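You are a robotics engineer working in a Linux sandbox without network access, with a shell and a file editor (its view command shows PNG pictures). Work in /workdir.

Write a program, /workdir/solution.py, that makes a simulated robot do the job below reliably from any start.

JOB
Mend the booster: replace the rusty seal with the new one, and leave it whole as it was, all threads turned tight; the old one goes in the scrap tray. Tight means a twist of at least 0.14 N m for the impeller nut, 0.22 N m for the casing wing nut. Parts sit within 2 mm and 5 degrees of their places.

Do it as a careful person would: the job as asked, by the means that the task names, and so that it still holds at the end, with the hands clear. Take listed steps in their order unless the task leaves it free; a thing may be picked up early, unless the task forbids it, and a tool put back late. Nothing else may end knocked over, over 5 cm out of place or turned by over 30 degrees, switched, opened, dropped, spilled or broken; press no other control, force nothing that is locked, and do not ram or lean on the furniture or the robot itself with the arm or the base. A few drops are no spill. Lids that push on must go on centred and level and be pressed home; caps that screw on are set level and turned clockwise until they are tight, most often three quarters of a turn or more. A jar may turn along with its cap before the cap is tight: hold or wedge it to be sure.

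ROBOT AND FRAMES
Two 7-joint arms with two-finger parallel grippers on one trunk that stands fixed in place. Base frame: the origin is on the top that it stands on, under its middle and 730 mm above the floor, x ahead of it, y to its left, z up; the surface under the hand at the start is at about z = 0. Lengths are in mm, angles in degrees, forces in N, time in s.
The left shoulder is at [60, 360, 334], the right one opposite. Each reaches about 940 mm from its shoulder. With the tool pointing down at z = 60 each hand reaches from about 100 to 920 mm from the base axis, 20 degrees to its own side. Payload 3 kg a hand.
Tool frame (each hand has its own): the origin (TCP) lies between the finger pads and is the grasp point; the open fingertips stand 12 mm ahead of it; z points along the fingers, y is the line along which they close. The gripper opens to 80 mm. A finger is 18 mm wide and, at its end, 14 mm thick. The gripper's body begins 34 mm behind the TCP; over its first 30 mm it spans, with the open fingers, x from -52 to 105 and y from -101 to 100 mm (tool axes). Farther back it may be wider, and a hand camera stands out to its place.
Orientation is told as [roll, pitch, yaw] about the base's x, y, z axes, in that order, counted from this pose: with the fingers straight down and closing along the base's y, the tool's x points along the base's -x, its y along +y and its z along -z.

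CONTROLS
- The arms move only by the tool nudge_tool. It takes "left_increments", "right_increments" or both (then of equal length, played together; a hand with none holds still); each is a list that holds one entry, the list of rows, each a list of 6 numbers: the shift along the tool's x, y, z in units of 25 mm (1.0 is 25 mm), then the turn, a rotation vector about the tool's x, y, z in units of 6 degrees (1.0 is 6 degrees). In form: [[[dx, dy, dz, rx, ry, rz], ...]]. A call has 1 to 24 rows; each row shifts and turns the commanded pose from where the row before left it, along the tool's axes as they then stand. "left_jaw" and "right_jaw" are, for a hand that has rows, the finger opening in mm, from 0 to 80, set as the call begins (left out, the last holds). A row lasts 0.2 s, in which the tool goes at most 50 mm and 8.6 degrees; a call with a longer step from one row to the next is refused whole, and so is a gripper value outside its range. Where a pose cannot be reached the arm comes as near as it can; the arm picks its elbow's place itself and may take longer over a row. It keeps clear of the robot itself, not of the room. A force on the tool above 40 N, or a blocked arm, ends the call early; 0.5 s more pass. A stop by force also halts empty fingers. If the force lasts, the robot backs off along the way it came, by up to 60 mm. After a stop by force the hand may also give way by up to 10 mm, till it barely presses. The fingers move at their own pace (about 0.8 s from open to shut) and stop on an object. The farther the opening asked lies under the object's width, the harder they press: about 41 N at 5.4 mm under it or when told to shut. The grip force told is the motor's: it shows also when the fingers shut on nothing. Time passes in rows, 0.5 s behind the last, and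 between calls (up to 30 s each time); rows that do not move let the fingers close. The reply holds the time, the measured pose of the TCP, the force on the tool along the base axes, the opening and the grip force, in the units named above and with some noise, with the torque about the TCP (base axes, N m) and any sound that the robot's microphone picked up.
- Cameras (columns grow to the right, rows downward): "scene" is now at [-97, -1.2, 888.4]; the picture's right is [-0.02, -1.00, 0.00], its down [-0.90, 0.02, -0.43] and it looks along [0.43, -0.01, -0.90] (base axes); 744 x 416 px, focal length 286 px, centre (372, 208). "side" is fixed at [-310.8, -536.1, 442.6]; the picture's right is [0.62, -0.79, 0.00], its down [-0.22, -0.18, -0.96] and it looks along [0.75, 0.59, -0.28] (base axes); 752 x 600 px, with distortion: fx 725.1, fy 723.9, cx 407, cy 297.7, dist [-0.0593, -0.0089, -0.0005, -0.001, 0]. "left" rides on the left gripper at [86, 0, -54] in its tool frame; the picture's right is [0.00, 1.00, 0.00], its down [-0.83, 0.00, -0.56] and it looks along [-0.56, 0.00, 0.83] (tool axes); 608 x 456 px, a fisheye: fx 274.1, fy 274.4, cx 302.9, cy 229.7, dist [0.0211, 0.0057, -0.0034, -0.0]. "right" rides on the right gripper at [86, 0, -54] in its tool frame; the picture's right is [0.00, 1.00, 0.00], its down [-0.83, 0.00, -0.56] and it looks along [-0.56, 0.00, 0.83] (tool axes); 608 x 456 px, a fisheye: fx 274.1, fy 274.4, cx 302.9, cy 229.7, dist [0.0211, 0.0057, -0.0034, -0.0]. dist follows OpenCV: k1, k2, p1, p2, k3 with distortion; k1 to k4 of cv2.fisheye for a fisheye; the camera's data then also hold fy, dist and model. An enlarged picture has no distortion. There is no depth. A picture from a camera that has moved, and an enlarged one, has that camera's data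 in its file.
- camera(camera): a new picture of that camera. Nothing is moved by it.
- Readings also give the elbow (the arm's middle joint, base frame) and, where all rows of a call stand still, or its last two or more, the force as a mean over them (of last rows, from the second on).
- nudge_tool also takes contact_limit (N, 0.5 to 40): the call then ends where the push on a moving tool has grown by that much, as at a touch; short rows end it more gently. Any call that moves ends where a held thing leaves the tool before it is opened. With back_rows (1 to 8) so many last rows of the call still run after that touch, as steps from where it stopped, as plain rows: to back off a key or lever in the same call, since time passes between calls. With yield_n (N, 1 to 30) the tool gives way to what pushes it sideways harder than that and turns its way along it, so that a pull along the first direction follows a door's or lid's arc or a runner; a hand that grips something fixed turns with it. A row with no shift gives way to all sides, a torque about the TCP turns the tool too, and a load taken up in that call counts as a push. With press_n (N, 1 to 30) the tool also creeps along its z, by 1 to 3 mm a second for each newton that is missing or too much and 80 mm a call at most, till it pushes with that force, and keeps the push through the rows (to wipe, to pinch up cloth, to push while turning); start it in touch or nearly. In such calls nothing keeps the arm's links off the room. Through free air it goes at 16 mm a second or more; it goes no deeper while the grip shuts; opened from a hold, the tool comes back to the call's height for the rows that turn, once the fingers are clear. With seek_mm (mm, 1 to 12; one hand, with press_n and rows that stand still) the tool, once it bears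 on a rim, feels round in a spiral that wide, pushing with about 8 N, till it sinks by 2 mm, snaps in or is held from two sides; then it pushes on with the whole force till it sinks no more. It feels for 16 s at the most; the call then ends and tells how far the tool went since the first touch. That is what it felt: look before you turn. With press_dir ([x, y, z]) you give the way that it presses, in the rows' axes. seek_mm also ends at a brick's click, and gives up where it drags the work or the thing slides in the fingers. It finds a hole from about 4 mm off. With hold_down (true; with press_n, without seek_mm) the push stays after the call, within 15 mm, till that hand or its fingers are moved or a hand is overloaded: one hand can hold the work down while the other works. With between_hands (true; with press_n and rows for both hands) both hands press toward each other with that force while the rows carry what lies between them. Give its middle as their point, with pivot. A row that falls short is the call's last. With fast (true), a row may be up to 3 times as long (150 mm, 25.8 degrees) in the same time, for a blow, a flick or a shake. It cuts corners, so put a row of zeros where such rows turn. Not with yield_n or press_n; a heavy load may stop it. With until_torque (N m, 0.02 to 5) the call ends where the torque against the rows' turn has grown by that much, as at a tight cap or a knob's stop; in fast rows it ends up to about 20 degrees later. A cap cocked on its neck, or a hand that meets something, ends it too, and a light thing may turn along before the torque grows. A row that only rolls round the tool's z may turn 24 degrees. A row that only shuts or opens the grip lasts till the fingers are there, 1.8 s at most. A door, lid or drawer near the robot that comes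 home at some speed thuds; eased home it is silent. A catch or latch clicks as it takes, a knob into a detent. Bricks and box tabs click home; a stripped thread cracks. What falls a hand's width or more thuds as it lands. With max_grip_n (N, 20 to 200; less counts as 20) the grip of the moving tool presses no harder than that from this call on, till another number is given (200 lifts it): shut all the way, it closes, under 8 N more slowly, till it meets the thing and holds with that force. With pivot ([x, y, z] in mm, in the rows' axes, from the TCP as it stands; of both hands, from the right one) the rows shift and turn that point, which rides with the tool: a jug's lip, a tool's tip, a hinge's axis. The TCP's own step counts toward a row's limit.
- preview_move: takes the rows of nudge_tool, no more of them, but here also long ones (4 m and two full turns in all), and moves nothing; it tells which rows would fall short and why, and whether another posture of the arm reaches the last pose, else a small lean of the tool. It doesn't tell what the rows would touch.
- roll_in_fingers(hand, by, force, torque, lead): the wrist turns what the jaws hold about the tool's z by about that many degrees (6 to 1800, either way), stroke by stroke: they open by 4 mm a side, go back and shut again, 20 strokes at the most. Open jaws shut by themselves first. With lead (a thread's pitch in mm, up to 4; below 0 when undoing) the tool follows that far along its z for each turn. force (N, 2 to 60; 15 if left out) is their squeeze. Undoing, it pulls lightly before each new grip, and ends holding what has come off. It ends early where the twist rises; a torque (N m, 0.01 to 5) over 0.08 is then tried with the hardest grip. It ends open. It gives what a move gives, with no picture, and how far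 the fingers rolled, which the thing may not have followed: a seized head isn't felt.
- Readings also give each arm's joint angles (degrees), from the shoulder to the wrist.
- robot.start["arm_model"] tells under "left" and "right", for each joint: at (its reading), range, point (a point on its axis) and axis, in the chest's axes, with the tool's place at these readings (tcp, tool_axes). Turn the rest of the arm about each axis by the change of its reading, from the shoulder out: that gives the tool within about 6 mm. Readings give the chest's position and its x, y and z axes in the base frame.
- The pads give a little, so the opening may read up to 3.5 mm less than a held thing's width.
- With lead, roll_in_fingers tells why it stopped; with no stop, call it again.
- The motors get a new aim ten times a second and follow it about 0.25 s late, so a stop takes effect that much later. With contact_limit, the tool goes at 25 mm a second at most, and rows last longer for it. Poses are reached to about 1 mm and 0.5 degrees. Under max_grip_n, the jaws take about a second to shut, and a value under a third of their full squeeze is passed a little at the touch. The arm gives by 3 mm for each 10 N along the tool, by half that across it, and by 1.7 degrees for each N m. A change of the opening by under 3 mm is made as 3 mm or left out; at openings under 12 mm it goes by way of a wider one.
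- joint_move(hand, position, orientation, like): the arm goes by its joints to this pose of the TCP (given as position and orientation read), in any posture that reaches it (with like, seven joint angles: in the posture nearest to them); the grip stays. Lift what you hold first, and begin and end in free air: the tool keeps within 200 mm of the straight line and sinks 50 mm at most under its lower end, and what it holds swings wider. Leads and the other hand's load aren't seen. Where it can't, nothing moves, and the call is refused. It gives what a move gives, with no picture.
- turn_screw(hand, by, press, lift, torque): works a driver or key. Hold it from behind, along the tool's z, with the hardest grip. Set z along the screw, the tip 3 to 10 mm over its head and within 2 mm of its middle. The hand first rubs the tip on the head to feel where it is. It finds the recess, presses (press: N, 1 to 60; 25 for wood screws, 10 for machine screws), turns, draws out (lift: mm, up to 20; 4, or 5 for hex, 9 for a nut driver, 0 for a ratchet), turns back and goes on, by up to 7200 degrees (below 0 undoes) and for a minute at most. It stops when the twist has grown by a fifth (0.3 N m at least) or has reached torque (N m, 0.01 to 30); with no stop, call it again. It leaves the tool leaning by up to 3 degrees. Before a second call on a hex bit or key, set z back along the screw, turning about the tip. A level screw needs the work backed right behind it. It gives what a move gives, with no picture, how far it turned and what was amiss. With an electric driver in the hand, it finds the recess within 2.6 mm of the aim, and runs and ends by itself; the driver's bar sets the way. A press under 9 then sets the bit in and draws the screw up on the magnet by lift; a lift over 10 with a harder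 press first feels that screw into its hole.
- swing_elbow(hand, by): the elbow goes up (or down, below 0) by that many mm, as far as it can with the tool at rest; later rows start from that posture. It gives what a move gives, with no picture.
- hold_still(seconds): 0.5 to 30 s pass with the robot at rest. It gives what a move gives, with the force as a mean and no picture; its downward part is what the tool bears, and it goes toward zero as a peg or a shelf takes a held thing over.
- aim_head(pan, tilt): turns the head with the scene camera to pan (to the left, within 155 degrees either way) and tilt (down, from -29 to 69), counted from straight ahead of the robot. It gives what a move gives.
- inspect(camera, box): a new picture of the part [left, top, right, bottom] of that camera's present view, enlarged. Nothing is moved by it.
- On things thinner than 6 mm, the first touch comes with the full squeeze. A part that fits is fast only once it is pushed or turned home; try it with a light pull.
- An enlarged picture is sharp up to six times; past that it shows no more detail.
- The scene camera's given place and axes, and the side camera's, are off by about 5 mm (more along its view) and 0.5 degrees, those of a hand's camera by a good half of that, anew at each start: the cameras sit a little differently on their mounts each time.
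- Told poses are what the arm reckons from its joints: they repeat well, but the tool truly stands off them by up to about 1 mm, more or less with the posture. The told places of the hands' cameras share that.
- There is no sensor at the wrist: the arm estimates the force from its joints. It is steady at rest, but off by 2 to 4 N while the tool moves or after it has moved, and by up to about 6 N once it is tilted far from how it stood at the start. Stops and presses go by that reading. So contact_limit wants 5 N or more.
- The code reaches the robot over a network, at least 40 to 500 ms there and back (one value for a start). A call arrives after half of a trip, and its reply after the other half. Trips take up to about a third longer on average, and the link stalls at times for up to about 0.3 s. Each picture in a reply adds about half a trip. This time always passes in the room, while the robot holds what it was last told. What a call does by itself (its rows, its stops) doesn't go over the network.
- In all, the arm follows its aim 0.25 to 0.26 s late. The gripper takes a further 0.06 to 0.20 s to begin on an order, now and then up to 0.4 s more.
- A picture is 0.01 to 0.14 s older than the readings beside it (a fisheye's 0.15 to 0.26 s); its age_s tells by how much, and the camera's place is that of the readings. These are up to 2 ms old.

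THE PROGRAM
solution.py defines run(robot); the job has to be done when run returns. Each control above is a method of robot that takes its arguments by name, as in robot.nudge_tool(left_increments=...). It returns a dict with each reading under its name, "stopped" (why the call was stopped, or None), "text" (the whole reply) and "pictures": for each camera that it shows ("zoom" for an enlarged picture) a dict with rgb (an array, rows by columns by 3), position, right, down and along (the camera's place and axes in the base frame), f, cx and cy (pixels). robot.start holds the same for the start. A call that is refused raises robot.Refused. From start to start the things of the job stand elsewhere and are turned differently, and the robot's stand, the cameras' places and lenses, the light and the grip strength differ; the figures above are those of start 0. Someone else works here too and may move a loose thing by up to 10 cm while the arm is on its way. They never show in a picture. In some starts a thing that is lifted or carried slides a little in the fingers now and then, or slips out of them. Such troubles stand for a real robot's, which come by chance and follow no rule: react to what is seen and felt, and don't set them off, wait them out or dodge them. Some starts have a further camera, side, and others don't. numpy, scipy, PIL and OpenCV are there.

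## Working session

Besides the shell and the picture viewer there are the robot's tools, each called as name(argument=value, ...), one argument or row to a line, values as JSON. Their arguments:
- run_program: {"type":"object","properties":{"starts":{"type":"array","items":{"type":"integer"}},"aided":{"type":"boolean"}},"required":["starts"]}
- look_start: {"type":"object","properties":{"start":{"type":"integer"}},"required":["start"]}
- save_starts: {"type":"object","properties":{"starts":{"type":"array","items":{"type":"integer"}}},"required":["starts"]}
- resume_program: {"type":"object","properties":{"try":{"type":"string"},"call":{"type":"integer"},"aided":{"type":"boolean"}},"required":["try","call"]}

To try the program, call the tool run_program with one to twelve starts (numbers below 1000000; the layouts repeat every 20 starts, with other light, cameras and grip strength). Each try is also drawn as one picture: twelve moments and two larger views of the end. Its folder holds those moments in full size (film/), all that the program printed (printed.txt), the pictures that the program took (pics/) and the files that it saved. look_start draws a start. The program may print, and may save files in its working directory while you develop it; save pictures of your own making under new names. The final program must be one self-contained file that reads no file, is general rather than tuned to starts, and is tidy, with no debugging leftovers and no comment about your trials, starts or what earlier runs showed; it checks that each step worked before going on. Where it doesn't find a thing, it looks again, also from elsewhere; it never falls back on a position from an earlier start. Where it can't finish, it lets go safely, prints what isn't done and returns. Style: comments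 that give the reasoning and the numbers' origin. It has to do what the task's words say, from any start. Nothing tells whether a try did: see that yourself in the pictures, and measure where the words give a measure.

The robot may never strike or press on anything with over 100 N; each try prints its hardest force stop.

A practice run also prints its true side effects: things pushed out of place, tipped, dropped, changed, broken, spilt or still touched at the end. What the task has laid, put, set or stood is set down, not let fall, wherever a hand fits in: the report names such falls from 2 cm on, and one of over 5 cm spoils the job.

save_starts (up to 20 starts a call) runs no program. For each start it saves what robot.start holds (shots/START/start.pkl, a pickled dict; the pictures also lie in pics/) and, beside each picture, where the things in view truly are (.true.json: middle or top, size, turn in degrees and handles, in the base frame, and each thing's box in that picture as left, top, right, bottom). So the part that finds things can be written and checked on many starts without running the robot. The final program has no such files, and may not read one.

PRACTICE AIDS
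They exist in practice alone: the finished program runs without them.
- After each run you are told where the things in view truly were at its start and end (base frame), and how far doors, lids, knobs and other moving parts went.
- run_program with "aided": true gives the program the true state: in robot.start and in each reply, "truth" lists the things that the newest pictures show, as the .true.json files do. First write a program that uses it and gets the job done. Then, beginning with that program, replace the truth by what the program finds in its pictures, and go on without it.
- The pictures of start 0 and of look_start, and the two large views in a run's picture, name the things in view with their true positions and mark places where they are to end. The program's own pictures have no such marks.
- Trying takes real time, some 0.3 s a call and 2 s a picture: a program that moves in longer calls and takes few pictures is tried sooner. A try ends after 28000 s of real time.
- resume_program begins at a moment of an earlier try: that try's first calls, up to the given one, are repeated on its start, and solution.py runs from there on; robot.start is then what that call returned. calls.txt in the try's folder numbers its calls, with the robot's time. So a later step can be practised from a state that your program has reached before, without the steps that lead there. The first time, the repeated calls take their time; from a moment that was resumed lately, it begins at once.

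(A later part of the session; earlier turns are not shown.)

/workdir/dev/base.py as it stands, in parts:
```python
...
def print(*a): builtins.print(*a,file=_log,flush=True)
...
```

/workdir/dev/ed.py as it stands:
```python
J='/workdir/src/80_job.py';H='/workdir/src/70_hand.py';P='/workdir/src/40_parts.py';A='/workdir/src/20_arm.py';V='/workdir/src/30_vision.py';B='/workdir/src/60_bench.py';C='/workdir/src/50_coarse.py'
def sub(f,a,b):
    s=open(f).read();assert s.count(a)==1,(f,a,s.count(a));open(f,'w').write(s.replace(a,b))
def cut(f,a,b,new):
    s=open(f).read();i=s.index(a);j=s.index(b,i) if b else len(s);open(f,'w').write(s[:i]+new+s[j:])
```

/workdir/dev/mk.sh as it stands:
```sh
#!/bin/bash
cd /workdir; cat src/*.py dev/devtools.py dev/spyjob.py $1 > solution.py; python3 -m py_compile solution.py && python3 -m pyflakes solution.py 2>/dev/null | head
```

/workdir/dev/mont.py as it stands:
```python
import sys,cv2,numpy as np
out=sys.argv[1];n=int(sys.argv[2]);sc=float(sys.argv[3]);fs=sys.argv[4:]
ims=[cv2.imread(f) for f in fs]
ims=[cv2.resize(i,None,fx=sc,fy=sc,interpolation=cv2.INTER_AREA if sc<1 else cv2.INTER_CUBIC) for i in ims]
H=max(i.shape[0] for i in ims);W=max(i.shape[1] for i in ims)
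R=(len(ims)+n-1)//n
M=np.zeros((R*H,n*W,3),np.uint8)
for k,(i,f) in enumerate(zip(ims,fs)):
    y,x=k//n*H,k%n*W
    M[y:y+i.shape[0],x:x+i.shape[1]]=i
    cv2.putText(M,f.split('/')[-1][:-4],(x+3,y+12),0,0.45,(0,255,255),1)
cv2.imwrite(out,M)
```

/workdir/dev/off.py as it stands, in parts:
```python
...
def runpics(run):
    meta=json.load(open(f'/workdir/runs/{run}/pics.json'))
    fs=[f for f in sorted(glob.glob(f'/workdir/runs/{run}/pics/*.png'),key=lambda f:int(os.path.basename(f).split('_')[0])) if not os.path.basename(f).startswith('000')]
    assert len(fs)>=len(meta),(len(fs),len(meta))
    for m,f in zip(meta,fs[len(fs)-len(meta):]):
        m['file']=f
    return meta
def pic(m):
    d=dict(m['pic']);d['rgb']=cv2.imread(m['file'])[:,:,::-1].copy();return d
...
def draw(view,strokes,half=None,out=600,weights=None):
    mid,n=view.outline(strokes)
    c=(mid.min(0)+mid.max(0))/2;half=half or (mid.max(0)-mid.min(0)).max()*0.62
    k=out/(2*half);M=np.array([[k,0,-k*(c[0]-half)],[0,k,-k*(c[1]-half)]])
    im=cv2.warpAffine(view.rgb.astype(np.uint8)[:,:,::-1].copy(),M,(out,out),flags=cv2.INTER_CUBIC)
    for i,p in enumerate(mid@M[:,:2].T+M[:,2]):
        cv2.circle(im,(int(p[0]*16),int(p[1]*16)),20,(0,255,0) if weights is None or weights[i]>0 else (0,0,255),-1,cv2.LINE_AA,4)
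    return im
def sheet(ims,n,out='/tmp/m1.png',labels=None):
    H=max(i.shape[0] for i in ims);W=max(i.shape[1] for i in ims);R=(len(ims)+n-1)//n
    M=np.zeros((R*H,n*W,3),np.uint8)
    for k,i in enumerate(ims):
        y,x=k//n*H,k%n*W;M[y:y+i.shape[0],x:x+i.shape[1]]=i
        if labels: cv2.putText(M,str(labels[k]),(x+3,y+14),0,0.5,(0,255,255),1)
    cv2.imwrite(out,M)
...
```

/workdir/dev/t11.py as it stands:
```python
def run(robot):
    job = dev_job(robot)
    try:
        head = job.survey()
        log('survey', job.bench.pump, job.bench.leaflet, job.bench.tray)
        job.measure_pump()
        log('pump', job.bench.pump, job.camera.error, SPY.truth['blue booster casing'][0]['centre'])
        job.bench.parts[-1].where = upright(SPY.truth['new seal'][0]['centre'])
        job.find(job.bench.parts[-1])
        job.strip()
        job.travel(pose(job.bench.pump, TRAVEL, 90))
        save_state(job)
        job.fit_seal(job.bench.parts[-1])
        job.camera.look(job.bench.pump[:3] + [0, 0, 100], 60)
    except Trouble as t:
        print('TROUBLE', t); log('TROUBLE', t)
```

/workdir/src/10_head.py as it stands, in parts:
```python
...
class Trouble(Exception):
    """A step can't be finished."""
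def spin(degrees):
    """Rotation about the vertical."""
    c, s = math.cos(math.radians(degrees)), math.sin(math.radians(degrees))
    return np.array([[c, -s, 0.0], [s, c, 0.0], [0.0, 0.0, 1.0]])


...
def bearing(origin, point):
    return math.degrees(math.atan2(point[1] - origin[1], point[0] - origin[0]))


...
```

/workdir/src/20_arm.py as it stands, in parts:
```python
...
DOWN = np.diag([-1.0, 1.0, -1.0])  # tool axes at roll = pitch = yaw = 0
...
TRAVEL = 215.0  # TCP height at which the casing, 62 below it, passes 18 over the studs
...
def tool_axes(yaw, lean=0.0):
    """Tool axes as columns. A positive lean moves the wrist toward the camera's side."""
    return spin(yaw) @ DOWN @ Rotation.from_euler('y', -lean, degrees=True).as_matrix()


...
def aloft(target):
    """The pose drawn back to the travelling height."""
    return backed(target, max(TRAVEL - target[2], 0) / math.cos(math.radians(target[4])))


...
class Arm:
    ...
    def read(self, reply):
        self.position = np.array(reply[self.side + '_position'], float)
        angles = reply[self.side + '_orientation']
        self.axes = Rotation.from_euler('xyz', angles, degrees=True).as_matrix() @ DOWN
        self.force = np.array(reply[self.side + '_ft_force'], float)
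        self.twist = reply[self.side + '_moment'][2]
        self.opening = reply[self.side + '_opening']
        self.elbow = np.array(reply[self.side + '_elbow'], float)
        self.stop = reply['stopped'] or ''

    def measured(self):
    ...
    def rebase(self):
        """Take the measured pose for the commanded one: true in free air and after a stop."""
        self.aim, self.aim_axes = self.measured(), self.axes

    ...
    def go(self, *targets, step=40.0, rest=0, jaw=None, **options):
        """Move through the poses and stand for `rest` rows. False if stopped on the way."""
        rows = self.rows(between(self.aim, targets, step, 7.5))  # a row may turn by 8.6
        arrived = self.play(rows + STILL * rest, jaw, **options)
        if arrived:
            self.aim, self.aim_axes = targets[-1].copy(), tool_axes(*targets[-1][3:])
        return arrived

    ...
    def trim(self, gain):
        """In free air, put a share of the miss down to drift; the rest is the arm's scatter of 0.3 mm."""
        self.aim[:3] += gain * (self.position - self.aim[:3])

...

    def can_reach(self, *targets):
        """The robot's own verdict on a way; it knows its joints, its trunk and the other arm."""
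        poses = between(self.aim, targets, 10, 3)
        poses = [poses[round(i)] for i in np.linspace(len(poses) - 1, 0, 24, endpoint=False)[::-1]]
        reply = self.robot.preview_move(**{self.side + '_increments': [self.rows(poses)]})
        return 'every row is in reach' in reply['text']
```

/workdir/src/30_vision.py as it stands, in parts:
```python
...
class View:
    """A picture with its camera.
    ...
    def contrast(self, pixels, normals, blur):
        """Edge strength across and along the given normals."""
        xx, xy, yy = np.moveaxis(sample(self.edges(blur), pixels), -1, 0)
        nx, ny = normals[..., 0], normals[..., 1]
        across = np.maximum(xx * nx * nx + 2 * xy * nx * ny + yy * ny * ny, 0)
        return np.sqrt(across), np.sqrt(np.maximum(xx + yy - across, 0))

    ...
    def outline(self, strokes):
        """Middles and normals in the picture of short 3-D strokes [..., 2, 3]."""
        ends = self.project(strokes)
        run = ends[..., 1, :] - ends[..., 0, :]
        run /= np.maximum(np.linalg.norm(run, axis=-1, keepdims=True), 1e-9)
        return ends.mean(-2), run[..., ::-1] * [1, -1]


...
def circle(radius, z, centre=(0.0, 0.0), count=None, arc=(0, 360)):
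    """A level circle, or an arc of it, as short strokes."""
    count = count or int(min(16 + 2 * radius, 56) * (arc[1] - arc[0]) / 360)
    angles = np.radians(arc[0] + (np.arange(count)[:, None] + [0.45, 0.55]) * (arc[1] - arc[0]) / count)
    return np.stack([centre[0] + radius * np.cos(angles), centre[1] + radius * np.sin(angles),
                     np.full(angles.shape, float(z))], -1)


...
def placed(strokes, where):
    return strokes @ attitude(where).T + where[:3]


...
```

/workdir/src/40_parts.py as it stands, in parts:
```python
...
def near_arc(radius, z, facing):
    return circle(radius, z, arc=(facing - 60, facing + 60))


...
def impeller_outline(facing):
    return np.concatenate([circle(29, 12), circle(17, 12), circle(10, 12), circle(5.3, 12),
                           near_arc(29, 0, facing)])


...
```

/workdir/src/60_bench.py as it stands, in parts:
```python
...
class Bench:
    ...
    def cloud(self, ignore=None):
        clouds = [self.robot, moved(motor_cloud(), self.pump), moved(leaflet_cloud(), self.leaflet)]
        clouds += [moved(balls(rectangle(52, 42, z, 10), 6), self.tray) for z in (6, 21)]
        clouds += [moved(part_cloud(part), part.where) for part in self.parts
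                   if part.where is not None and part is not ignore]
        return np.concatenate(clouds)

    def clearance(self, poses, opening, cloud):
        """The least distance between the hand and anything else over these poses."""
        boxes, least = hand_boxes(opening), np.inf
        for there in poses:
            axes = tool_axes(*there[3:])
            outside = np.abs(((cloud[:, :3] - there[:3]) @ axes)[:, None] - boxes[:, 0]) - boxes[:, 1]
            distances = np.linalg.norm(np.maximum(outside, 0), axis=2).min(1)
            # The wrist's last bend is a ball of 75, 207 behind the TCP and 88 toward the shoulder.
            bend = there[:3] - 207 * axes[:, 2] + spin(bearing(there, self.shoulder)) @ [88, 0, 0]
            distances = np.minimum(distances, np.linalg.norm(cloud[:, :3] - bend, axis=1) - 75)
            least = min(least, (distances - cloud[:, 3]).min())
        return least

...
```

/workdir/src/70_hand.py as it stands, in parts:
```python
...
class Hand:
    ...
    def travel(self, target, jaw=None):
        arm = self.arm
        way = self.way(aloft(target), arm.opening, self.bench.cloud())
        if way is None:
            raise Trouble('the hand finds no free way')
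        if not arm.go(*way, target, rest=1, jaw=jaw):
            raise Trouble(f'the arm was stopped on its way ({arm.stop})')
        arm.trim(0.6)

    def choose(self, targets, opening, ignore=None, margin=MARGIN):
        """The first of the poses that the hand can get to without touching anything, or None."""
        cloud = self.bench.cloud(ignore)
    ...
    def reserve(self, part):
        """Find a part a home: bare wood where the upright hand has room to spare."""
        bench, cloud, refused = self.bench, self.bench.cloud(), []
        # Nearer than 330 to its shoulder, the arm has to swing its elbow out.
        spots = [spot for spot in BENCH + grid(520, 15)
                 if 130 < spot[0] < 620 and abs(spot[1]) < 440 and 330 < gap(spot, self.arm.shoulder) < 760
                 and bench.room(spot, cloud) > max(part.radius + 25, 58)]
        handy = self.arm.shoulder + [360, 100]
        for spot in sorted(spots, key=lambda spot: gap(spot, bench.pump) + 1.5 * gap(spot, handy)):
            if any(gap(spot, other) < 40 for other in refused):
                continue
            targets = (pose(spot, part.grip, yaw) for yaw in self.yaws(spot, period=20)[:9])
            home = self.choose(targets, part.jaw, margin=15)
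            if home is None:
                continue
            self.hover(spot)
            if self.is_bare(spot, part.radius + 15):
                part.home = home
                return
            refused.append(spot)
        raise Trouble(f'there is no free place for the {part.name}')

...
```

```bash
cd /workdir && for s in 15 18; do sed -E 's/F \[[^]]*\] Mz [-0-9.]+ op [0-9.]+//' runs/015_start$s/log.txt | tail -n +5 | cut -c1-190 | awk -v s=$s 's==15 || NR<13'; done
```

```text
  #5 t12 nudge r 19  [304.9, 50.1, 214.7] [0.1, -0.1, 90.1]  q [32, -2, 28, 140, 2, 42, -32] el [92, -296, 653]  
  #6 t12 swing r 0 hand=right by=200 [304.7, 49.8, 214.0] [0.1, -0.2, 89.9]  q [32, -2, 28, 140, 2, 42, -32] el [92, -295, 653]  right hand out of reach, approached as far as the arm can: ro
  #7 t14 swing r 0 hand=right by=200 [304.7, 49.7, 214.1] [0.1, -0.2, 89.9]  q [32, -2, 28, 140, 2, 42, -32] el [92, -295, 653]  right hand out of reach, approached as far as the arm can: ro
  #8 t17 nudge r 12  [305.3, 49.8, 179.2] [-0.1, -0.2, 0.0]  q [32, 3, 27, 141, -2, 36, 61] el [115, -282, 646]  
  #9 t22 nudge r 24  [305.2, 50.8, 179.7] [0.1, 0.0, -180.0]  q [25, 3, 34, 141, -3, 37, -119] el [117, -282, 646]  
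  #10 t25 nudge r 12  [305.2, 50.2, 179.6] [0.1, 0.0, 89.9]  q [28, 3, 30, 141, -2, 36, -29] el [116, -282, 646]  
  #11 t28 nudge r 8  [305.2, 50.6, 179.3] [0.2, 0.0, -179.8]  q [25, 3, 34, 141, -3, 37, -119] el [117, -282, 646]  
  #12 t30 nudge r 8  [305.5, 49.8, 179.2] [0.0, -0.3, -0.4]  q [32, 3, 27, 141, -2, 36, 61] el [115, -282, 646]  
  #13 t32 nudge r 8  [304.9, 50.6, 179.4] [0.0, 0.0, -179.4]  q [26, 3, 34, 141, -3, 36, -120] el [117, -283, 646]  
  #14 t35 nudge r 8  [305.5, 50.8, 179.5] [-0.2, -0.2, -0.2]  q [32, 3, 27, 141, -3, 37, 61] el [115, -281, 646]  
  #15 t37 nudge r 8  [305.1, 50.8, 179.5] [0.1, -0.2, -179.6]  q [25, 3, 34, 141, -3, 37, -119] el [117, -282, 646]  
  #16 t39 nudge r 8  [305.5, 49.5, 179.7] [0.1, 0.0, -0.4]  q [31, 3, 27, 141, -2, 36, 61] el [115, -282, 646]  
  #17 t40 swing r 0 hand=right by=200 [305.4, 49.6, 179.6] [0.1, 0.1, 0.1]  q [31, 3, 28, 141, -2, 36, 60] el [115, -282, 646]  right hand out of reach, approached as far as the arm can: row
  #18 t43 nudge r 10  [419.9, -255.0, 215.1] [0.2, 0.0, 61.0]  q [21, -19, -5, 158, -2, 41, -43] el [38, -376, 659]  
  #19 t45 nudge r 5  [420.5, -254.6, 39.9] [0.1, 0.1, 61.0]  q [20, 15, -2, 158, 5, 7, -49] el [212, -308, 618]  
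  #20 t46 nudge r 5  [420.3, -254.7, 215.0] [0.0, 0.0, 61.4]  q [23, -19, -7, 158, -4, 41, -42] el [40, -380, 659]  
  #21 t49 nudge r 9  [305.4, 51.0, 214.3] [0.0, 0.0, 90.0]  q [44, -2, 15, 140, 1, 42, -31] el [95, -296, 652]  
  #22 t52 nudge r 10  [379.5, -329.7, 214.8] [0.3, -0.1, 50.2]  q [15, -30, -11, 167, -8, 43, -39] el [-24, -398, 647]  
  #23 t53 nudge r 5  [380.6, -330.0, 40.0] [0.2, 0.2, 50.3]  q [13, 11, -3, 167, 16, 2, -57] el [199, -333, 628]  
  #24 t55 nudge r 5  [380.4, -329.4, 214.5] [0.1, 0.1, 50.3]  q [19, -31, -16, 167, -12, 43, -36] el [-21, -413, 646]  
  #25 t58 nudge r 10  [304.8, 50.2, 214.1] [0.2, 0.0, 89.7]  q [51, -2, 9, 140, 1, 42, -31] el [96, -297, 652]  
  #26 t61 nudge r 11  [500.5, -330.4, 214.3] [0.1, 0.0, 49.0]  q [24, -8, -21, 147, -4, 41, -42] el [101, -373, 658]  
  #27 t63 nudge r 5  [500.1, -329.7, 38.8] [0.1, 0.0, 49.0]  q [19, 21, -12, 146, 18, 14, -58] el [244, -315, 600]  
  #28 t64 nudge r 5  [499.6, -329.7, 214.8] [0.1, 0.0, 49.0]  q [24, -8, -20, 147, -4, 41, -42] el [100, -373, 658]  
  #29 t68 nudge r 11  [306.4, 49.7, 215.2] [0.0, 0.0, 90.1]  q [53, -2, 6, 140, 0, 42, -31] el [96, -298, 653]  
  #30 t70 nudge r 7  [330.5, -199.8, 214.6] [0.1, -0.1, 75.7]  q [38, -32, -9, 169, -6, 43, -40] el [-10, -430, 645]  
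  #31 t73 nudge r 5  [330.0, -199.3, 40.0] [0.1, 0.0, 75.7]  q [36, 11, -1, 168, 15, 1, -56] el [173, -279, 630]  
  #32 t75 nudge r 5  [329.7, -199.8, 214.6] [0.1, 0.0, 75.7]  q [44, -33, -16, 168, -12, 44, -36] el [0, -448, 643]  
  #33 t78 nudge r 7  [306.3, 49.7, 215.2] [0.1, -0.2, 89.8]  q [61, -2, -2, 140, 0, 42, -31] el [97, -299, 653]  
  #34 t78 swing r 0 hand=right by=200 [306.3, 49.8, 215.2] [0.1, -0.2, 89.8]  q [61, -2, -2, 140, 0, 42, -31] el [97, -299, 653]  right hand out of reach, approached as far as the arm can: r
  #35 t80 nudge r 5  [200.7, -99.7, 214.5] [-0.1, 0.0, 89.8]  q [63, -36, -1, 172, -1, 44, -27] el [6, -468, 638]  
  #36 t82 nudge r 5  [305.4, 50.3, 214.0] [0.1, 0.3, 89.8]  q [61, -2, -2, 140, 0, 42, -31] el [98, -297, 652]  
  #37 t83 swing r 0 hand=right by=200 [305.6, 49.9, 214.4] [0.0, 0.0, 89.8]  q [61, -2, -2, 140, 0, 42, -31] el [97, -298, 653]  right hand out of reach, approached as far as the arm can: ro
  #38 t86 swing r 0 hand=right by=-60 [306.3, 50.0, 214.9] [-0.1, 0.0, 89.8]  q [147, -35, -87, 137, -45, 55, 1] el [254, -386, 595]  
  #39 t88 swing r 0 hand=right by=30 [306.3, 50.0, 215.0] [0.0, 0.0, 89.8]  q [145, -24, -86, 138, -32, 48, -7] el [207, -361, 626]  
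  #5 t12 nudge r 19  [254.8, -4.0, 214.4] [-0.2, 0.1, 90.2]  q [34, -15, 29, 153, 11, 41, -37] el [27, -335, 658]  
  #6 t13 swing r 0 hand=right by=200 [255.0, -4.4, 214.6] [-0.2, 0.1, 89.9]  q [34, -15, 29, 153, 11, 41, -37] el [26, -335, 658]  right hand out of reach, approached as far as the arm can: 
  #7 t14 swing r 0 hand=right by=200 [255.0, -4.4, 214.6] [-0.2, 0.1, 89.9]  q [34, -15, 29, 153, 11, 41, -37] el [26, -335, 658]  right hand out of reach, approached as far as the arm can: 
  #8 t17 nudge r 12  [255.1, -4.9, 179.6] [-0.1, 0.0, -0.2]  q [20, -12, 43, 154, 14, 35, 52] el [37, -309, 656]  
  #9 t23 nudge r 24  [255.3, -4.2, 180.2] [0.1, 0.1, -180.0]  q [42, -9, 20, 154, 5, 34, -123] el [60, -321, 658]  
  #10 t26 nudge r 12  [255.4, -4.4, 179.5] [0.1, 0.0, 89.9]  q [33, -10, 30, 154, 9, 34, -35] el [52, -316, 658]  
  #11 t28 nudge r 8  [255.4, -4.3, 179.8] [0.0, 0.0, -179.7]  q [42, -9, 20, 154, 5, 34, -123] el [61, -322, 658]  
  #12 t31 nudge r 8  [255.4, -4.2, 179.5] [-0.1, -0.1, -0.5]  q [19, -12, 44, 154, 14, 35, 52] el [36, -308, 656]  
  #13 t33 nudge r 8  [254.8, -4.9, 179.7] [0.2, -0.2, -179.6]  q [42, -9, 20, 154, 6, 34, -123] el [60, -321, 658]  
  #14 t36 nudge r 8  [255.2, -5.1, 179.5] [-0.1, 0.0, -0.7]  q [19, -12, 44, 154, 14, 35, 52] el [36, -308, 656]  
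  #15 t38 nudge r 8  [254.7, -4.4, 179.6] [0.2, 0.1, -179.8]  q [41, -9, 21, 154, 6, 34, -123] el [60, -321, 658]  
  #16 t41 nudge r 8  [255.3, -4.9, 179.5] [0.1, 0.0, -0.1]  q [19, -12, 44, 154, 14, 35, 51] el [36, -308, 656]  
```

```bash
cd /workdir && cat >> dev/off.py <<'E'
def fits(pattern,part,kinds=None):
    out=[]
    for d in sorted(glob.glob('/workdir/runs/'+pattern)):
        if not os.path.exists(d+'/pics.json'): continue
        for m in runpics(os.path.basename(d)):
            if part in m.get('part','-') and (part!='impeller' or m['part']==part) and (kinds is None or m['kind'] in kinds):
                m['run']=os.path.basename(d);out.append(m)
    return out
def vw(m): return View(pic(m),np.array(m['error']),np.array(m['wood']))
def hough(obs,rs,zs,arc=180,top=12):
    from scipy.ndimage import maximum_filter
    A=np.zeros((len(rs),len(zs)))
    for v,w in obs:
        f=bearing(w,v.place)-w[3]
        for i,r in enumerate(rs):
            S=np.array([placed(circle(r,z,count=48,arc=(f-arc,f+arc)),w) for z in zs])
            mid,n=v.outline(S);a,b=v.contrast(mid,n,1.0);A[i]+=(a/(a+15)-.5*b/(b+15)).mean(1)
    A/=len(obs);pk=np.argwhere((A==maximum_filter(A,5)))
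    pk=sorted(pk,key=lambda p:-A[tuple(p)])[:top]
    print(' '.join('(%.2f,%.2f)%.2f'%(rs[i],zs[j],A[i,j]) for i,j in pk))
E
python3 - <<'E'
import sys;sys.path.insert(0,'/workdir/dev')
from off import *
ms=fits('014*','impeller')
obs=[(vw(m),np.array(m['guess'])) for m in ms]
hough(obs,np.arange(4,31,.15),np.arange(-1,14,.2));hough(obs,np.arange(26,31,.15),np.arange(-1,14,.2),60)
sheet([draw(v,placed(impeller_outline(bearing(w,v.place)-w[3]),w),out=560) for v,w in obs[:3]],3)
E
```

```text
(17.05,9.40)0.59 (10.00,11.60)0.55 (28.90,9.40)0.53 (5.35,11.40)0.43 (4.00,11.40)0.42 (4.45,10.20)0.41 (27.70,-1.00)0.35 (29.05,1.80)0.35 (28.45,-1.00)0.35 (28.30,0.40)0.34 (30.85,7.40)0.33 (30.25,5.00)0.31
(29.15,2.00)0.66 (28.25,0.20)0.65 (29.15,9.80)0.61 (28.85,9.00)0.60 (30.35,-1.00)0.12 (30.65,-0.40)0.12 (27.80,13.00)0.11 (26.15,13.80)0.10 (27.20,11.20)0.10 (26.15,7.60)0.10 (26.15,8.60)0.10 (27.20,9.40)0.10
```

View /tmp/m1.png

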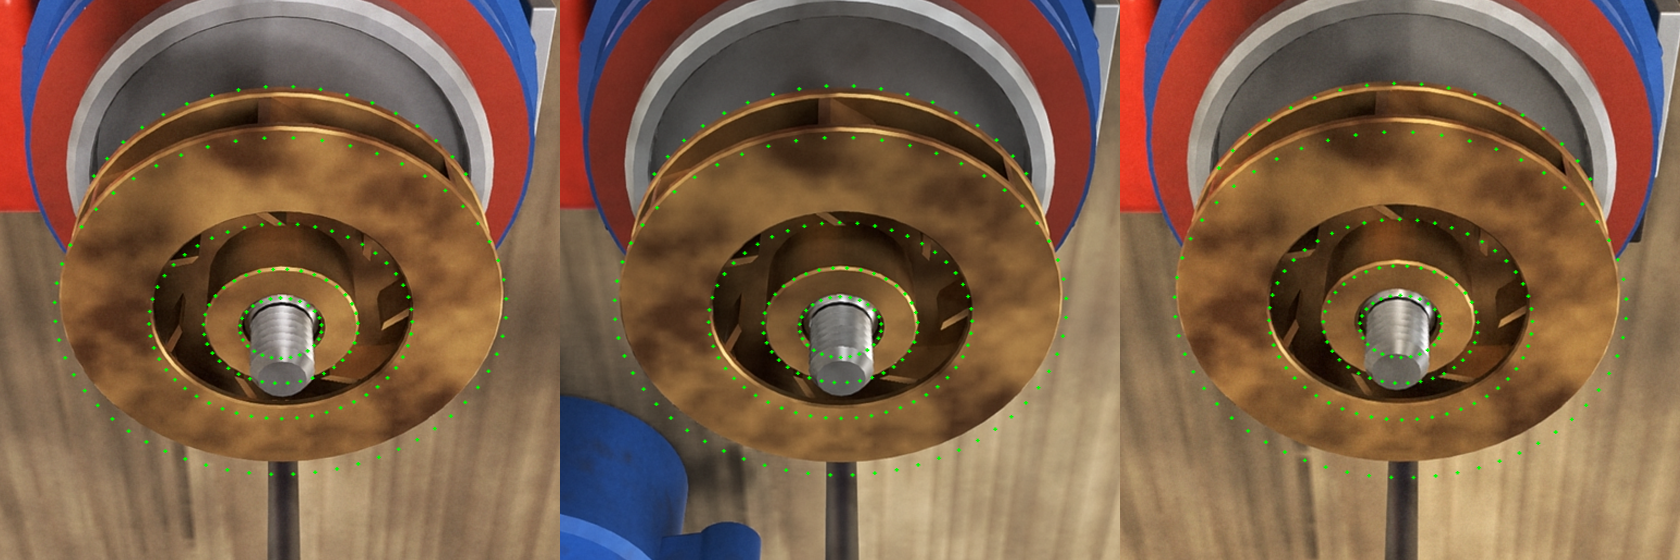

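```bash
cd /workdir && python3 - <<'E'
import sys;sys.path.insert(0,'/workdir/dev')
from ed import *
sub(P,'''[circle(29, 12), circle(17, 12), circle(10, 12), circle(5.3, 12),
                           near_arc(29, 0, facing)]''','''[circle(28.9, 9.6), circle(17.05, 9.6), circle(10, 11.7), circle(5.35, 11.6),
                           near_arc(29, 0.5, facing)]''')
sub(A,'''        self.elbow = np.array(reply[self.side + '_elbow'], float)
''','''        self.elbow = np.array(reply[self.side + '_elbow'], float)
        self.joints = reply[self.side + '_joint angles']
''')
sub(A,'''    def can_reach(self''','''    def raise_elbow(self):
        """Turning strokes work the elbow sideways, and the forearm would sweep where it isn't expected."""
        aside = (spin(-bearing(self.shoulder, self.position))[:2, :2] @ (self.elbow[:2] - self.shoulder))[1]
        if abs(aside) > 50:
            self.read(self.robot.swing_elbow(hand=self.side, by=200))

    def untwist(self):
        """With the upper arm upright, joints 1 and 3 can wind against each other unseen."""
        self.raise_elbow()
        if abs(self.joints[2]) > 45:
            first, second, third, fourth, _, sixth, last = self.joints
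            turn = Rotation.from_matrix(tool_axes(*self.aim[3:]) @ DOWN).as_euler('xyz', degrees=True)
            self.read(self.robot.joint_move(
                hand=self.side, position=self.aim[:3].tolist(), orientation=turn.tolist(),
                like=[first + third, second, 0, fourth, 0, sixth, last]))
            self.rebase()

    def can_reach(self''')
sub(H,'''        arm = self.arm
        way = self.way(aloft(target)''','''        arm = self.arm
        if arm.aim[2] < TRAVEL - 5 and not arm.go(aloft(arm.aim)):
            raise Trouble(f'the arm was stopped as it rose ({arm.stop})')
        arm.untwist()
        way = self.way(aloft(target)''')
sub(J,'''        arm.trim(0.6)

    def unscrew''','''        arm.trim(0.6)
        arm.raise_elbow()

    def unscrew''')
cut(B,"            # The wrist's last bend","            least = min",'''            # The wrist's bend lies 207 behind the TCP and 88 toward the shoulder, 135 to each side.
            for side in (-60, 0, 60):
                bend = there[:3] - 207 * axes[:, 2] + spin(bearing(there, self.shoulder)) @ [88, side, 0]
                distances = np.minimum(distances, np.linalg.norm(cloud[:, :3] - bend, axis=1) - 75)
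''')
sub(H,"abs(spot[1]) < 440","abs(spot[1]) < 425")
E
sed -i 's/^def run(robot):/SEEN = 0.35\ndef run(robot):/' dev/t11.py; dev/mk.sh dev/t11.py
```

```text
(no output)
```

run_program(
  starts=[9,0,4,13,15],
  aided=true,
)

```text
start 9: the program ran to its end; ended at 647 s after 269 calls; force stops 0; side effects: sp old seal is still touched; picture: runs/016_start9/film.png
truly, at the start (base frame, mm): new seal middle [253.0, 170.0, 8.0], turned -162.0 degrees; blue booster casing middle [244.0, 40.0, 116.0], turned -90.0 degrees; impeller nut middle [255.0, 40.0, 125.0], turned -90.0 degrees; casing wing nut middle [255.0, 98.0, 137.0], turned -90.0 degrees; casing wing nut middle [255.0, -18.0, 137.0], turned -90.0 degrees; scrap tray top [253.0, -102.0, 4.0], turned 93.0 degrees; booster pump leaflet middle [546.0, -22.0, 133.0], turned -89.0 degrees
truly, at the end (base frame, mm): new seal middle [253.0, 170.0, 8.0], turned -162.0 degrees; closed pump impeller middle [361.0, 180.0, 6.0], turned -160.0 degrees; blue booster casing middle [395.0, -352.0, 34.0], turned -50.0 degrees; casing wing nut middle [374.0, -225.0, 10.0], turned 171.0 degrees; casing wing nut middle [375.0, -135.0, 10.0], turned 179.0 degrees; rusty seal middle [252.0, -107.0, 202.0], turned -90.0 degrees; scrap tray top [253.0, -102.0, 4.0], turned 93.0 degrees; scrap tray middle [253.0, -102.0, 13.0], turned 93.0 degrees; booster pump leaflet middle [546.0, -22.0, 133.0], turned -89.0 degrees
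TROUBLE the hand has no room at the scrap tray

start 0: the program ran to its end; ended at 728 s after 316 calls; force stops 0; side effects: none; picture: runs/016_start0/film.png
truly, at the start (base frame, mm): new seal middle [329.0, 146.0, 8.0], turned -34.0 degrees; blue booster casing middle [294.0, 40.0, 116.0], turned -90.0 degrees; casing wing nut middle [305.0, 98.0, 137.0], turned -90.0 degrees; casing wing nut middle [305.0, -18.0, 137.0], turned -90.0 degrees; scrap tray top [281.0, -105.0, 4.0], turned 35.0 degrees; booster pump leaflet middle [537.0, 45.0, 133.0], turned -99.0 degrees
truly, at the end (base frame, mm): new seal middle [305.0, 40.0, 121.0], turned -154.0 degrees; white seal spacer middle [436.0, -390.0, 5.0], turned -140.0 degrees; closed pump impeller middle [165.0, -45.0, 6.0], turned -60.0 degrees; blue booster casing middle [519.0, -310.0, 34.0], turned -30.0 degrees; impeller nut middle [389.0, -330.0, 7.0], turned -130.0 degrees; casing wing nut middle [419.0, -255.0, 10.0], turned -124.0 degrees; casing wing nut middle [360.0, -195.0, 10.0], turned -141.0 degrees; rusty seal middle [280.0, -102.0, 12.0], turned -90.0 degrees; scrap tray top [281.0, -105.0, 4.0], turned 35.0 degrees; scrap tray middle [281.0, -105.0, 13.0], turned 35.0 degrees; booster pump leaflet middle [537.0, 45.0, 133.0], turned -99.0 degrees

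start 4: the program ran to its end; ended at 601 s after 277 calls; force stops 0; side effects: none; picture: runs/016_start4/film.png
truly, at the start (base frame, mm): new seal middle [143.0, 265.0, 8.0], turned 28.0 degrees; blue booster casing middle [293.0, 40.0, 116.0], turned -90.0 degrees; casing wing nut middle [305.0, 98.0, 137.0], turned -90.0 degrees; casing wing nut middle [305.0, -18.0, 137.0], turned -90.0 degrees; scrap tray top [285.0, -160.0, 4.0], turned -90.0 degrees; booster pump leaflet middle [545.0, 5.0, 133.0], turned -95.0 degrees
truly, at the end (base frame, mm): new seal middle [143.0, 265.0, 8.0], turned 28.0 degrees; white seal spacer middle [211.0, 166.0, 5.0], turned -80.0 degrees; blue booster casing middle [398.0, -397.0, 34.0], turned -50.0 degrees; impeller nut middle [180.0, -44.0, 7.0], turned -90.0 degrees; casing wing nut middle [421.0, -270.0, 10.0], turned -148.0 degrees; casing wing nut middle [496.0, -299.0, 10.0], turned -95.0 degrees; rusty seal middle [284.0, -159.0, 12.0], turned -150.0 degrees; scrap tray top [285.0, -160.0, 4.0], turned -90.0 degrees; booster pump leaflet middle [545.0, 5.0, 133.0], turned -95.0 degrees; scrap tray middle [285.0, -160.0, 13.0], turned -90.0 degrees
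TROUBLE the hand has no room to take the new seal

start 13: the program crashed; ended at 150 s after 71 calls; force stops 0; side effects: sp wing is still touched; picture: runs/016_start13/film.png
truly, at the start (base frame, mm): new seal middle [240.0, 118.0, 8.0], turned -117.0 degrees; blue booster casing middle [243.0, -10.0, 116.0], turned -90.0 degrees; impeller nut middle [255.0, -10.0, 125.0], turned -90.0 degrees; casing wing nut middle [255.0, 48.0, 137.0], turned -90.0 degrees; casing wing nut middle [255.0, -68.0, 137.0], turned -90.0 degrees; scrap tray top [279.0, -159.0, 4.0], turned 53.0 degrees; booster pump leaflet middle [528.0, -110.0, 133.0], turned -91.0 degrees
truly, at the end (base frame, mm): new seal middle [240.0, 118.0, 8.0], turned -117.0 degrees; blue booster casing middle [243.0, -10.0, 116.0], turned -90.0 degrees; impeller nut middle [255.0, -10.0, 125.0], turned -90.0 degrees; casing wing nut middle [255.0, 48.0, 212.0], turned -10.0 degrees; casing wing nut middle [255.0, -68.0, 137.0], turned -90.0 degrees; scrap tray top [279.0, -159.0, 4.0], turned 53.0 degrees; scrap tray middle [279.0, -159.0, 13.0], turned 53.0 degrees; booster pump leaflet middle [528.0, -110.0, 133.0], turned -91.0 degrees
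Traceback (most recent call last):
  File "solution.py", line 1236, in run
    job.strip()
    ~~~~~~~~~^^
  File "solution.py", line 1095, in strip
    self.travel(aloft(self.arm.aim))
    ~~~~~~~~~~~^^^^^^^^^^^^^^^^^^^^^
  File "solution.py", line 752, in travel
    arm.untwist()
    ~~~~~~~~~~~^^
  File "solution.py", line 201, in untwist
    self.read(self.robot.joint_move(
              ~~~~~~~~~~~~~~~~~~~~~^
  File "solution.py", line 1163, in call
    rep = getattr(s.r, name)(**kw)
Refused: it found no way there; nothing moved

start 15: the program ran to its end; ended at 609 s after 290 calls; force stops 0; side effects: none; picture: runs/016_start15/film.png
truly, at the start (base frame, mm): new seal middle [82.0, 62.0, 8.0], turned 88.0 degrees; blue booster casing middle [293.0, 40.0, 116.0], turned -90.0 degrees; impeller nut middle [305.0, 40.0, 125.0], turned -90.0 degrees; casing wing nut middle [305.0, 98.0, 137.0], turned -90.0 degrees; casing wing nut middle [305.0, -18.0, 137.0], turned -90.0 degrees; scrap tray top [271.0, -99.0, 4.0], turned -144.0 degrees; booster pump leaflet middle [488.0, 70.0, 133.0], turned -92.0 degrees; scrap tray middle [271.0, -99.0, 13.0], turned -144.0 degrees
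truly, at the end (base frame, mm): new seal middle [82.0, 62.0, 8.0], turned 88.0 degrees; white seal spacer middle [210.0, 165.0, 5.0], turned -80.0 degrees; closed pump impeller middle [600.0, -299.0, 6.0], turned -120.0 degrees; blue booster casing middle [457.0, -367.0, 34.0], turned -50.0 degrees; impeller nut middle [165.0, -45.0, 7.0], turned -30.0 degrees; casing wing nut middle [420.0, -255.0, 10.0], turned -145.0 degrees; casing wing nut middle [511.0, -239.0, 10.0], turned -97.0 degrees; rusty seal middle [270.0, -97.0, 12.0], turned -90.0 degrees; scrap tray top [271.0, -99.0, 4.0], turned -144.0 degrees; scrap tray middle [271.0, -99.0, 13.0], turned -144.0 degrees; booster pump leaflet middle [488.0, 70.0, 133.0], turned -92.0 degrees
TROUBLE the hand has no room to take the new seal
```

```bash
cd /workdir && wc -l src/*; tail -5 runs/016_start13/log.txt | cut -c1-220; echo; tail -7 runs/016_start9/log.txt | cut -c1-260; echo; tail -5 runs/016_start4/log.txt | cut -c1-260; echo; tail -5 runs/016_start15/log.txt | cut -c1-260; grep -c "swing\|joint" runs/016*/log.txt; sed -n '/STATE/,$p' runs/016_start0/log.txt | grep -v preview | sed -E 's/q \[[^]]*\] el \[[^]]*\]//' | cut -c1-190
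```

```text
   48 src/10_head.py
  165 src/20_arm.py
  272 src/30_vision.py
  128 src/40_parts.py
   31 src/50_coarse.py
   80 src/60_bench.py
  244 src/70_hand.py
  174 src/80_job.py
 1142 total
  #66 t143 nudge r 15 jaw=28.0 [254.8, 47.8, 146.6] [0.1, 0.0, 19.5] F [0.0, -0.2, 1.1] Mz -0.03 op 27.5 q [-3, 8, 66, 146, -15, 31, 56] el [144, -290, 642]  
  #67 t147 nudge r 12 jaw=0.0 [255.7, 47.3, 147.0] [0.0, 0.0, -160.5] F [-1.1, 0.3, -0.8] Mz 0.01 op 14.7 q [-23, 40, 84, 142, -58, 50, -95] el [287, -367, 569]  
  #68 t148 nudge r 3  [255.5, 47.4, 151.0] [0.0, 0.0, -160.8] F [-1.0, -1.0, -0.8] Mz -0.06 op 14.7 q [-24, 40, 84, 142, -57, 50, -96] el [286, -369, 570]  
  #69 t149 nudge r 2  [255.1, 46.7, 215.9] [0.0, 0.0, -160.8] F [-0.7, 0.5, -1.3] Mz -0.02 op 14.7 q [-33, 41, 98, 141, -50, 58, -99] el [271, -400, 580]  
  #70 t150 swing r 0 hand=right by=200 [254.9, 47.2, 215.8] [0.1, -0.1, -160.8] F [-1.2, -0.5, 0.7] Mz -0.01 op 14.7 q [-59, 11, 123, 144, -14, 43, -125] el [128, -338, 653]  right hand out of reach, approached as far as

  #265 t643 nudge r 2  [254.9, 40.4, 214.9] [0.2, 0.2, 90.1] F [0.2, 0.1, -0.7] Mz -0.1 op 27.0 q [38, -8, 26, 146, 5, 42, -30] el [62, -312, 657]  
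  #266 inspect right
FIT held rusty seal [254.98  41.78 194.4    0.09   0.99   0.  ] share 0.75 guess [ 0.1  1.1 -0.5  0.   1.   0. ] true [255.  40. 195.   0.   1.   0.]
  #267 preview every row is in reach
  #268 t646 nudge r 6  [252.4, -107.0, 214.6] [0.2, 0.2, 90.0] F [1.1, 0.6, 0.8] Mz 0.07 op 27.0 q [39, -32, 16, 168, 12, 44, -46] el [-31, -404, 645]  
  #269 inspect right
TROUBLE the hand has no room at the scrap tray

  #275 preview every row is in reach
  #276 t601 nudge r 10  [183.1, 208.3, 213.9] [-0.2, 0.0, 29.8] F [0.3, -1.8, -1.1] Mz -0.17 op 42.1 q [61, 15, 18, 119, -6, 48, 52] el [114, -212, 620]  
  #277 inspect right
FIT fit15 new seal [142.27 264.16   0.     0.     0.     0.  ] share 0.85 guess [-0.2  0.3  0.   0.   0.   0. ] true [143. 265.   0. 118.   0.   0.]
TROUBLE the hand has no room to take the new seal

  #289 inspect right
FIT fit110 new seal [82.66 61.36  0.    0.    0.    0.  ] share 1.00 guess [ -0.3 109.6   0.    0.    0.    0. ] true [ 82.  62.   0. 178.   0.   0.]
  #290 inspect right
FIT fit5 new seal [82.74 61.36  0.    0.    0.    0.  ] share 0.89 guess [0.1 0.  0.  0.  0.  0. ] true [ 82.  62.   0. 178.   0.   0.]
TROUBLE the hand has no room to take the new seal
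runs/016_start0/log.txt:18
runs/016_start13/log.txt:6
runs/016_start15/log.txt:16
runs/016_start4/log.txt:16
runs/016_start9/log.txt:13
STATE state.pkl 275
  #277 t652 nudge r 22  [330.6, 146.9, 215.2] [0.2, -0.2, -119.7] F [-0.4, -2.5, 0.8] Mz 0.0 op 42.0   
  #278 inspect right
FIT fit15 new seal [329.75 146.46   0.     0.     0.     0.  ] share 0.91 guess [-0.1  0.   0.   0.   0.   0. ] true [329. 146.   0.  56.   0.   0.]
  #282 t660 nudge r 22  [525.6, -420.2, 215.3] [0.2, 0.1, 119.9] F [-0.5, 0.1, 1.4] Mz 0.03 op 42.0   
  #283 inspect right
BARE [ 525. -420.    0.] True
  #284 t666 nudge r 24 jaw=42.0 [364.6, 181.1, 125.2] [0.0, -25.1, -134.9] F [-0.3, -0.8, 1.7] Mz 0.05 op 42.0   
  #285 t668 nudge r 3 jaw=42.0 [344.7, 161.5, 64.9] [0.0, -25.1, -135.0] F [-0.7, -1.6, 1.8] Mz -0.02 op 42.0   
  #286 inspect right
FIT fit4 new seal [329.25 146.34   0.     0.     0.     0.  ] share 0.87 guess [-0.5 -0.1  0.   0.   0.   0. ] true [329. 146.   0.  56.   0.   0.]
  #287 t670 nudge r 5  [334.1, 151.3, 34.0] [0.0, -25.1, -134.9] F [0.5, -0.6, 3.0] Mz -0.02 op 42.0   
  #288 t672 nudge r 6 contact_limit=8 [329.7, 145.8, 19.0] [0.0, -25.1, -134.9] F [0.3, -0.5, 4.1] Mz -0.03 op 42.0   
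  #289 t674 nudge r 1 jaw=0.0 [329.4, 145.9, 19.2] [0.0, -25.1, -134.9] F [0.2, -1.1, 3.4] Mz -0.08 op 26.7   
  #290 t676 nudge r 6  [393.2, 210.5, 215.4] [-0.1, -25.1, -134.9] F [-0.1, -1.9, 1.2] Mz -0.05 op 26.7   
  #291 t682 nudge r 24  [543.1, -509.0, 217.0] [0.3, -24.9, 100.3] F [-1.6, 0.2, 2.0] Mz -0.1 op 26.7   
  #292 t685 nudge r 6  [528.5, -431.3, 43.1] [0.1, -24.9, 99.8] F [-1.0, 1.4, 2.3] Mz -0.07 op 26.7   
  #293 t687 nudge r 7 contact_limit=8 [525.2, -420.2, 26.1] [0.2, -24.9, 99.8] F [-1.0, -1.3, 2.1] Mz 0.04 op 26.7   
  #294 t690 nudge r 10 contact_limit=6 [525.6, -420.0, 19.3] [0.1, -24.9, 99.8] F [-0.7, -0.4, 3.1] Mz 0.05 op 26.7   10: TOUCH; cmd now lies on the row's line, as far along as the tool got 
  #295 t692 nudge r 1 jaw=42.0 [525.6, -419.9, 19.3] [0.1, -24.9, 99.8] F [-0.8, -0.2, 2.6] Mz 0.03 op 41.7   
  #296 t693 nudge r 3  [527.0, -432.4, 46.6] [0.1, -24.9, 99.8] F [0.0, 0.5, 1.0] Mz 0.02 op 41.7   
  #298 t696 nudge r 5  [541.8, -508.8, 213.7] [0.1, -24.9, 99.8] F [-1.6, -0.9, 2.6] Mz -0.13 op 41.7   
  #299 t699 nudge r 7  [526.5, -420.5, 214.4] [-0.4, -0.1, 120.3] F [-0.3, -1.1, 1.8] Mz 0.0 op 41.7   
  #300 inspect right
FIT fit15 new seal [ 525.22 -420.53    0.   -125.26    0.      0.  ] share 0.87 guess [-0.4 -0.3  0.   0.   0.   0. ] true [ 525. -420.    0.  -69.    0.    0.]
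  #302 t704 nudge r 11 jaw=42.0 [524.9, -420.3, 64.7] [-0.1, -0.3, 85.0] F [-0.2, -1.0, 1.3] Mz -0.03 op 41.7   
  #303 inspect right
FIT fit4 new seal [ 525.42 -420.52    0.   -125.26    0.      0.  ] share 0.82 guess [0.2 0.  0.  0.  0.  0. ] true [ 525. -420.    0.  -69.    0.    0.]
  #304 t706 nudge r 5  [525.3, -420.6, 31.0] [-0.1, -0.3, 85.0] F [-0.5, -2.5, 2.2] Mz 0.12 op 41.7   
  #305 t708 nudge r 6 contact_limit=8 [525.1, -420.8, 15.0] [-0.1, -0.3, 85.0] F [-0.1, -1.5, 2.3] Mz 0.07 op 41.7   
  #306 t709 nudge r 1 jaw=0.0 [525.3, -420.8, 15.0] [-0.1, -0.3, 85.0] F [-1.0, -1.1, 5.0] Mz 0.07 op 26.7   
  #307 t712 nudge r 5  [525.9, -420.2, 214.7] [-0.1, -0.2, 85.0] F [-1.8, -0.8, 1.4] Mz 0.07 op 26.7   
  #308 t716 nudge r 16  [303.4, 39.3, 156.3] [-0.2, -0.4, 90.2] F [-0.2, -0.1, 2.2] Mz 0.0 op 26.7   
  #309 inspect right
FIT held new seal [ 303.43   41.02  140.2  -120.06    1.78    0.  ] share 0.82 guess [ 0.   1.4 -1.1  0.   1.8  0. ] true [303.  39. 141. -64.   0.   0.]
  #310 t718 nudge r 2  [304.4, 40.1, 147.2] [-0.2, -0.4, 90.2] F [-0.5, -1.2, 3.4] Mz -0.07 op 26.7   
  #311 t719 nudge r 2  [304.5, 40.1, 147.3] [-0.2, -0.4, 90.2] F [-0.6, -1.2, 3.4] Mz -0.05 op 26.7   
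  #312 t721 nudge r 2  [305.5, 38.9, 148.2] [-0.2, -0.4, 90.2] F [-0.7, -1.2, 1.7] Mz -0.11 op 26.7   
  #313 t725 nudge r 24 contact_limit=7 [305.3, 39.8, 128.4] [-0.2, -0.4, 90.2] F [-1.3, -0.7, 1.5] Mz 0.13 op 26.7   16: TOUCH; cmd now lies on the row's line, as far along as the tool got 
SHORT new seal 23.4
  #314 t726 nudge r 1 jaw=42.0 [305.6, 40.1, 129.8] [-0.2, -0.4, 90.2] F [-2.0, -1.1, 2.1] Mz 0.11 op 41.7   
  #315 t727 nudge r 3  [305.0, 39.2, 159.5] [-0.2, -0.4, 90.1] F [0.0, -1.4, -0.3] Mz -0.05 op 41.7   
  #316 inspect right
```

```bash
cd /workdir && grep -A12 "FIT fit2 rusty" runs/016_start0/log.txt | sed -E 's/q \[[^]]*\] el \[[^]]*\]//' | cut -c1-190; grep -h -B1 -A12 "go \[255.  40. 104" runs/009_start9/log.txt | cut -c1-200; python3 dev/mont.py /tmp/m1.png 3 1 runs/016_start0/pics/309_zoom.png runs/016_start0/pics/316_zoom.png runs/007_start9/pics/240_zoom.png
```

```text
FIT fit2 rusty seal [304.71  40.08  82.     0.01   0.     0.  ] share 0.56 guess [-0.5 -0.1  0.   0.   0.   0. ] true [305.  40.  82.   0.   0.   0.]
  #255 t615 nudge r 5  [304.5, 40.2, 117.7] [0.0, 0.2, 90.0] F [-0.4, -0.8, 2.7] Mz 0.09 op 42.0   
  #256 t616 nudge r 2  [305.3, 40.0, 117.7] [0.0, 0.2, 90.0] F [-0.8, -0.5, 2.6] Mz 0.08 op 42.0   
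  #257 t618 nudge r 2  [305.4, 40.0, 118.8] [0.0, 0.2, 90.0] F [-0.3, -0.9, 1.7] Mz 0.04 op 42.0   
  #258 t620 nudge r 6 contact_limit=8 [305.1, 40.1, 101.9] [-0.1, 0.1, 90.0] F [-0.2, -1.1, 2.0] Mz 0.09 op 42.0   
  #259 t621 nudge r 1 jaw=0.0 [305.2, 40.0, 102.0] [-0.1, 0.1, 90.0] F [0.1, -1.0, 1.9] Mz 0.09 op 27.0   
  #260 t625 nudge r 14  [305.5, 40.6, 157.6] [-0.1, 0.2, 90.0] F [-0.3, -1.3, -0.5] Mz 0.02 op 27.0   
  #261 t626 nudge r 2  [304.4, 40.0, 215.0] [0.0, 0.2, 90.0] F [0.2, 0.9, -0.5] Mz -0.08 op 27.0   
  #262 t627 nudge r 2  [304.7, 40.2, 214.8] [-0.1, 0.2, 90.0] F [0.2, 0.7, -0.6] Mz -0.08 op 27.0   
  #263 inspect right
FIT held rusty seal [304.48  41.54 194.33   0.01   0.52   0.  ] share 0.73 guess [-0.2  1.2 -0.5  0.   0.5  0. ] true [304.  40. 195.   0.   0.   0.]
  #264 preview every row is in reach
  #265 t630 nudge r 6  [284.7, -112.0, 215.2] [-0.1, 0.2, 90.0] F [-0.9, 0.2, 0.7] Mz 0.09 op 27.0   
    T new seal [255.0, 42.0, 141.0] [28.0, 28.0, 16.0] yaw 26.0 tilt 0 [132.0, 149.0]
go [255.  40. 104.] t 506.8 [255.1, 40.7, 135.1] [0.1, 0.0, 90.2] F [-0.2, -1.4, 1.7] M [-0.05, 0.18, 0.01] op 26.6 37.5 q7 -20.2 stopped in row 10 (right hand): the force on the tool changed by as mu
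    T new seal [255.0, 41.0, 124.0] [28.0, 28.0, 16.0] yaw 27.0 tilt 4 [115.0, 134.0]
still {'press_n': 10} t 510.2 [255.2, 40.7, 135.0] [0.0, 0.0, 90.2] F [-1.5, -4.7, 11.2] M [-0.08, 0.24, 0.04] op 26.6 36.9 q7 -20.0  
    T new seal [255.0, 41.0, 124.0] [28.0, 28.0, 16.0] yaw 27.0 tilt 4 [115.0, 134.0]
still {'press_n': 20} t 513.6 [255.5, 41.4, 128.9] [0.0, -0.1, 90.2] F [-2.8, -3.8, 17.8] M [0.0, 0.08, 0.21] op 26.6 37.2 q7 -18.5  
    T new seal [255.0, 41.0, 121.0] [28.0, 28.0, 16.0] yaw 28.0 tilt 9 [110.0, 131.0]
still {'press_n': 28} t 517.0 [255.4, 41.2, 121.3] [0.1, -0.2, 90.2] F [-4.6, -10.2, 29.2] M [-0.04, 0.3, 0.04] op 26.6 36.7 q7 -17.1  
    T new seal [255.0, 41.0, 113.0] [28.0, 28.0, 16.0] yaw 28.0 tilt 10 [102.0, 124.0]
jaw 42 t 519.2 [255.3, 41.2, 121.4] [0.1, -0.1, 90.2] F [1.0, 0.6, 3.1] M [-0.01, 0.15, 0.05] op 41.4 0.0 q7 -16.9  
go [255.  40. 150.] t 520.5 [254.4, 39.6, 141.7] [0.1, -0.1, 90.2] F [1.3, 0.3, -0.3] M [-0.13, 0.19, 0.0] op 41.4 0.1 q7 -22.1  
    T new seal [255.0, 41.0, 113.0] [28.0, 28.0, 16.0] yaw 28.0 tilt 10 [102.0, 124.0]
    T new seal [255.0, 41.0, 113.0] [28.0, 28.0, 16.0] yaw 28.0 tilt 10 [102.0, 124.0]
go [255.  40. 200.] t 522.9 [254.2, 39.8, 192.5] [0.1, -0.2, 90.2] F [0.0, -0.6, -0.7] M [0.17, 0.05, -0.08] op 41.4 0.0 q7 -31.5  [ WARN:0@0.007] global loadsave.cpp:275 findDecoder imread_('runs/016_start0/pics/309_zoom.png'): can't open/read file: check file path/integrity
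[ WARN:0@0.007] global loadsave.cpp:275 findDecoder imread_('runs/016_start0/pics/316_zoom.png'): can't open/read file: check file path/integrity
Traceback (most recent call last):
  File "/workdir/dev/mont.py", line 4, in <module>
    ims=[cv2.resize(i,None,fx=sc,fy=sc,interpolation=cv2.INTER_AREA if sc<1 else cv2.INTER_CUBIC) for i in ims]
         ~~~~~~~~~~^^^^^^^^^^^^^^^^^^^^^^^^^^^^^^^^^^^^^^^^^^^^^^^^^^^^^^^^^^^^^^^^^^^^^^^^^^^^^^
cv2.error: OpenCV(4.12.0) /io/opencv/modules/imgproc/src/resize.cpp:4208: error: (-215:Assertion failed) !ssize.empty() in function 'resize'
```

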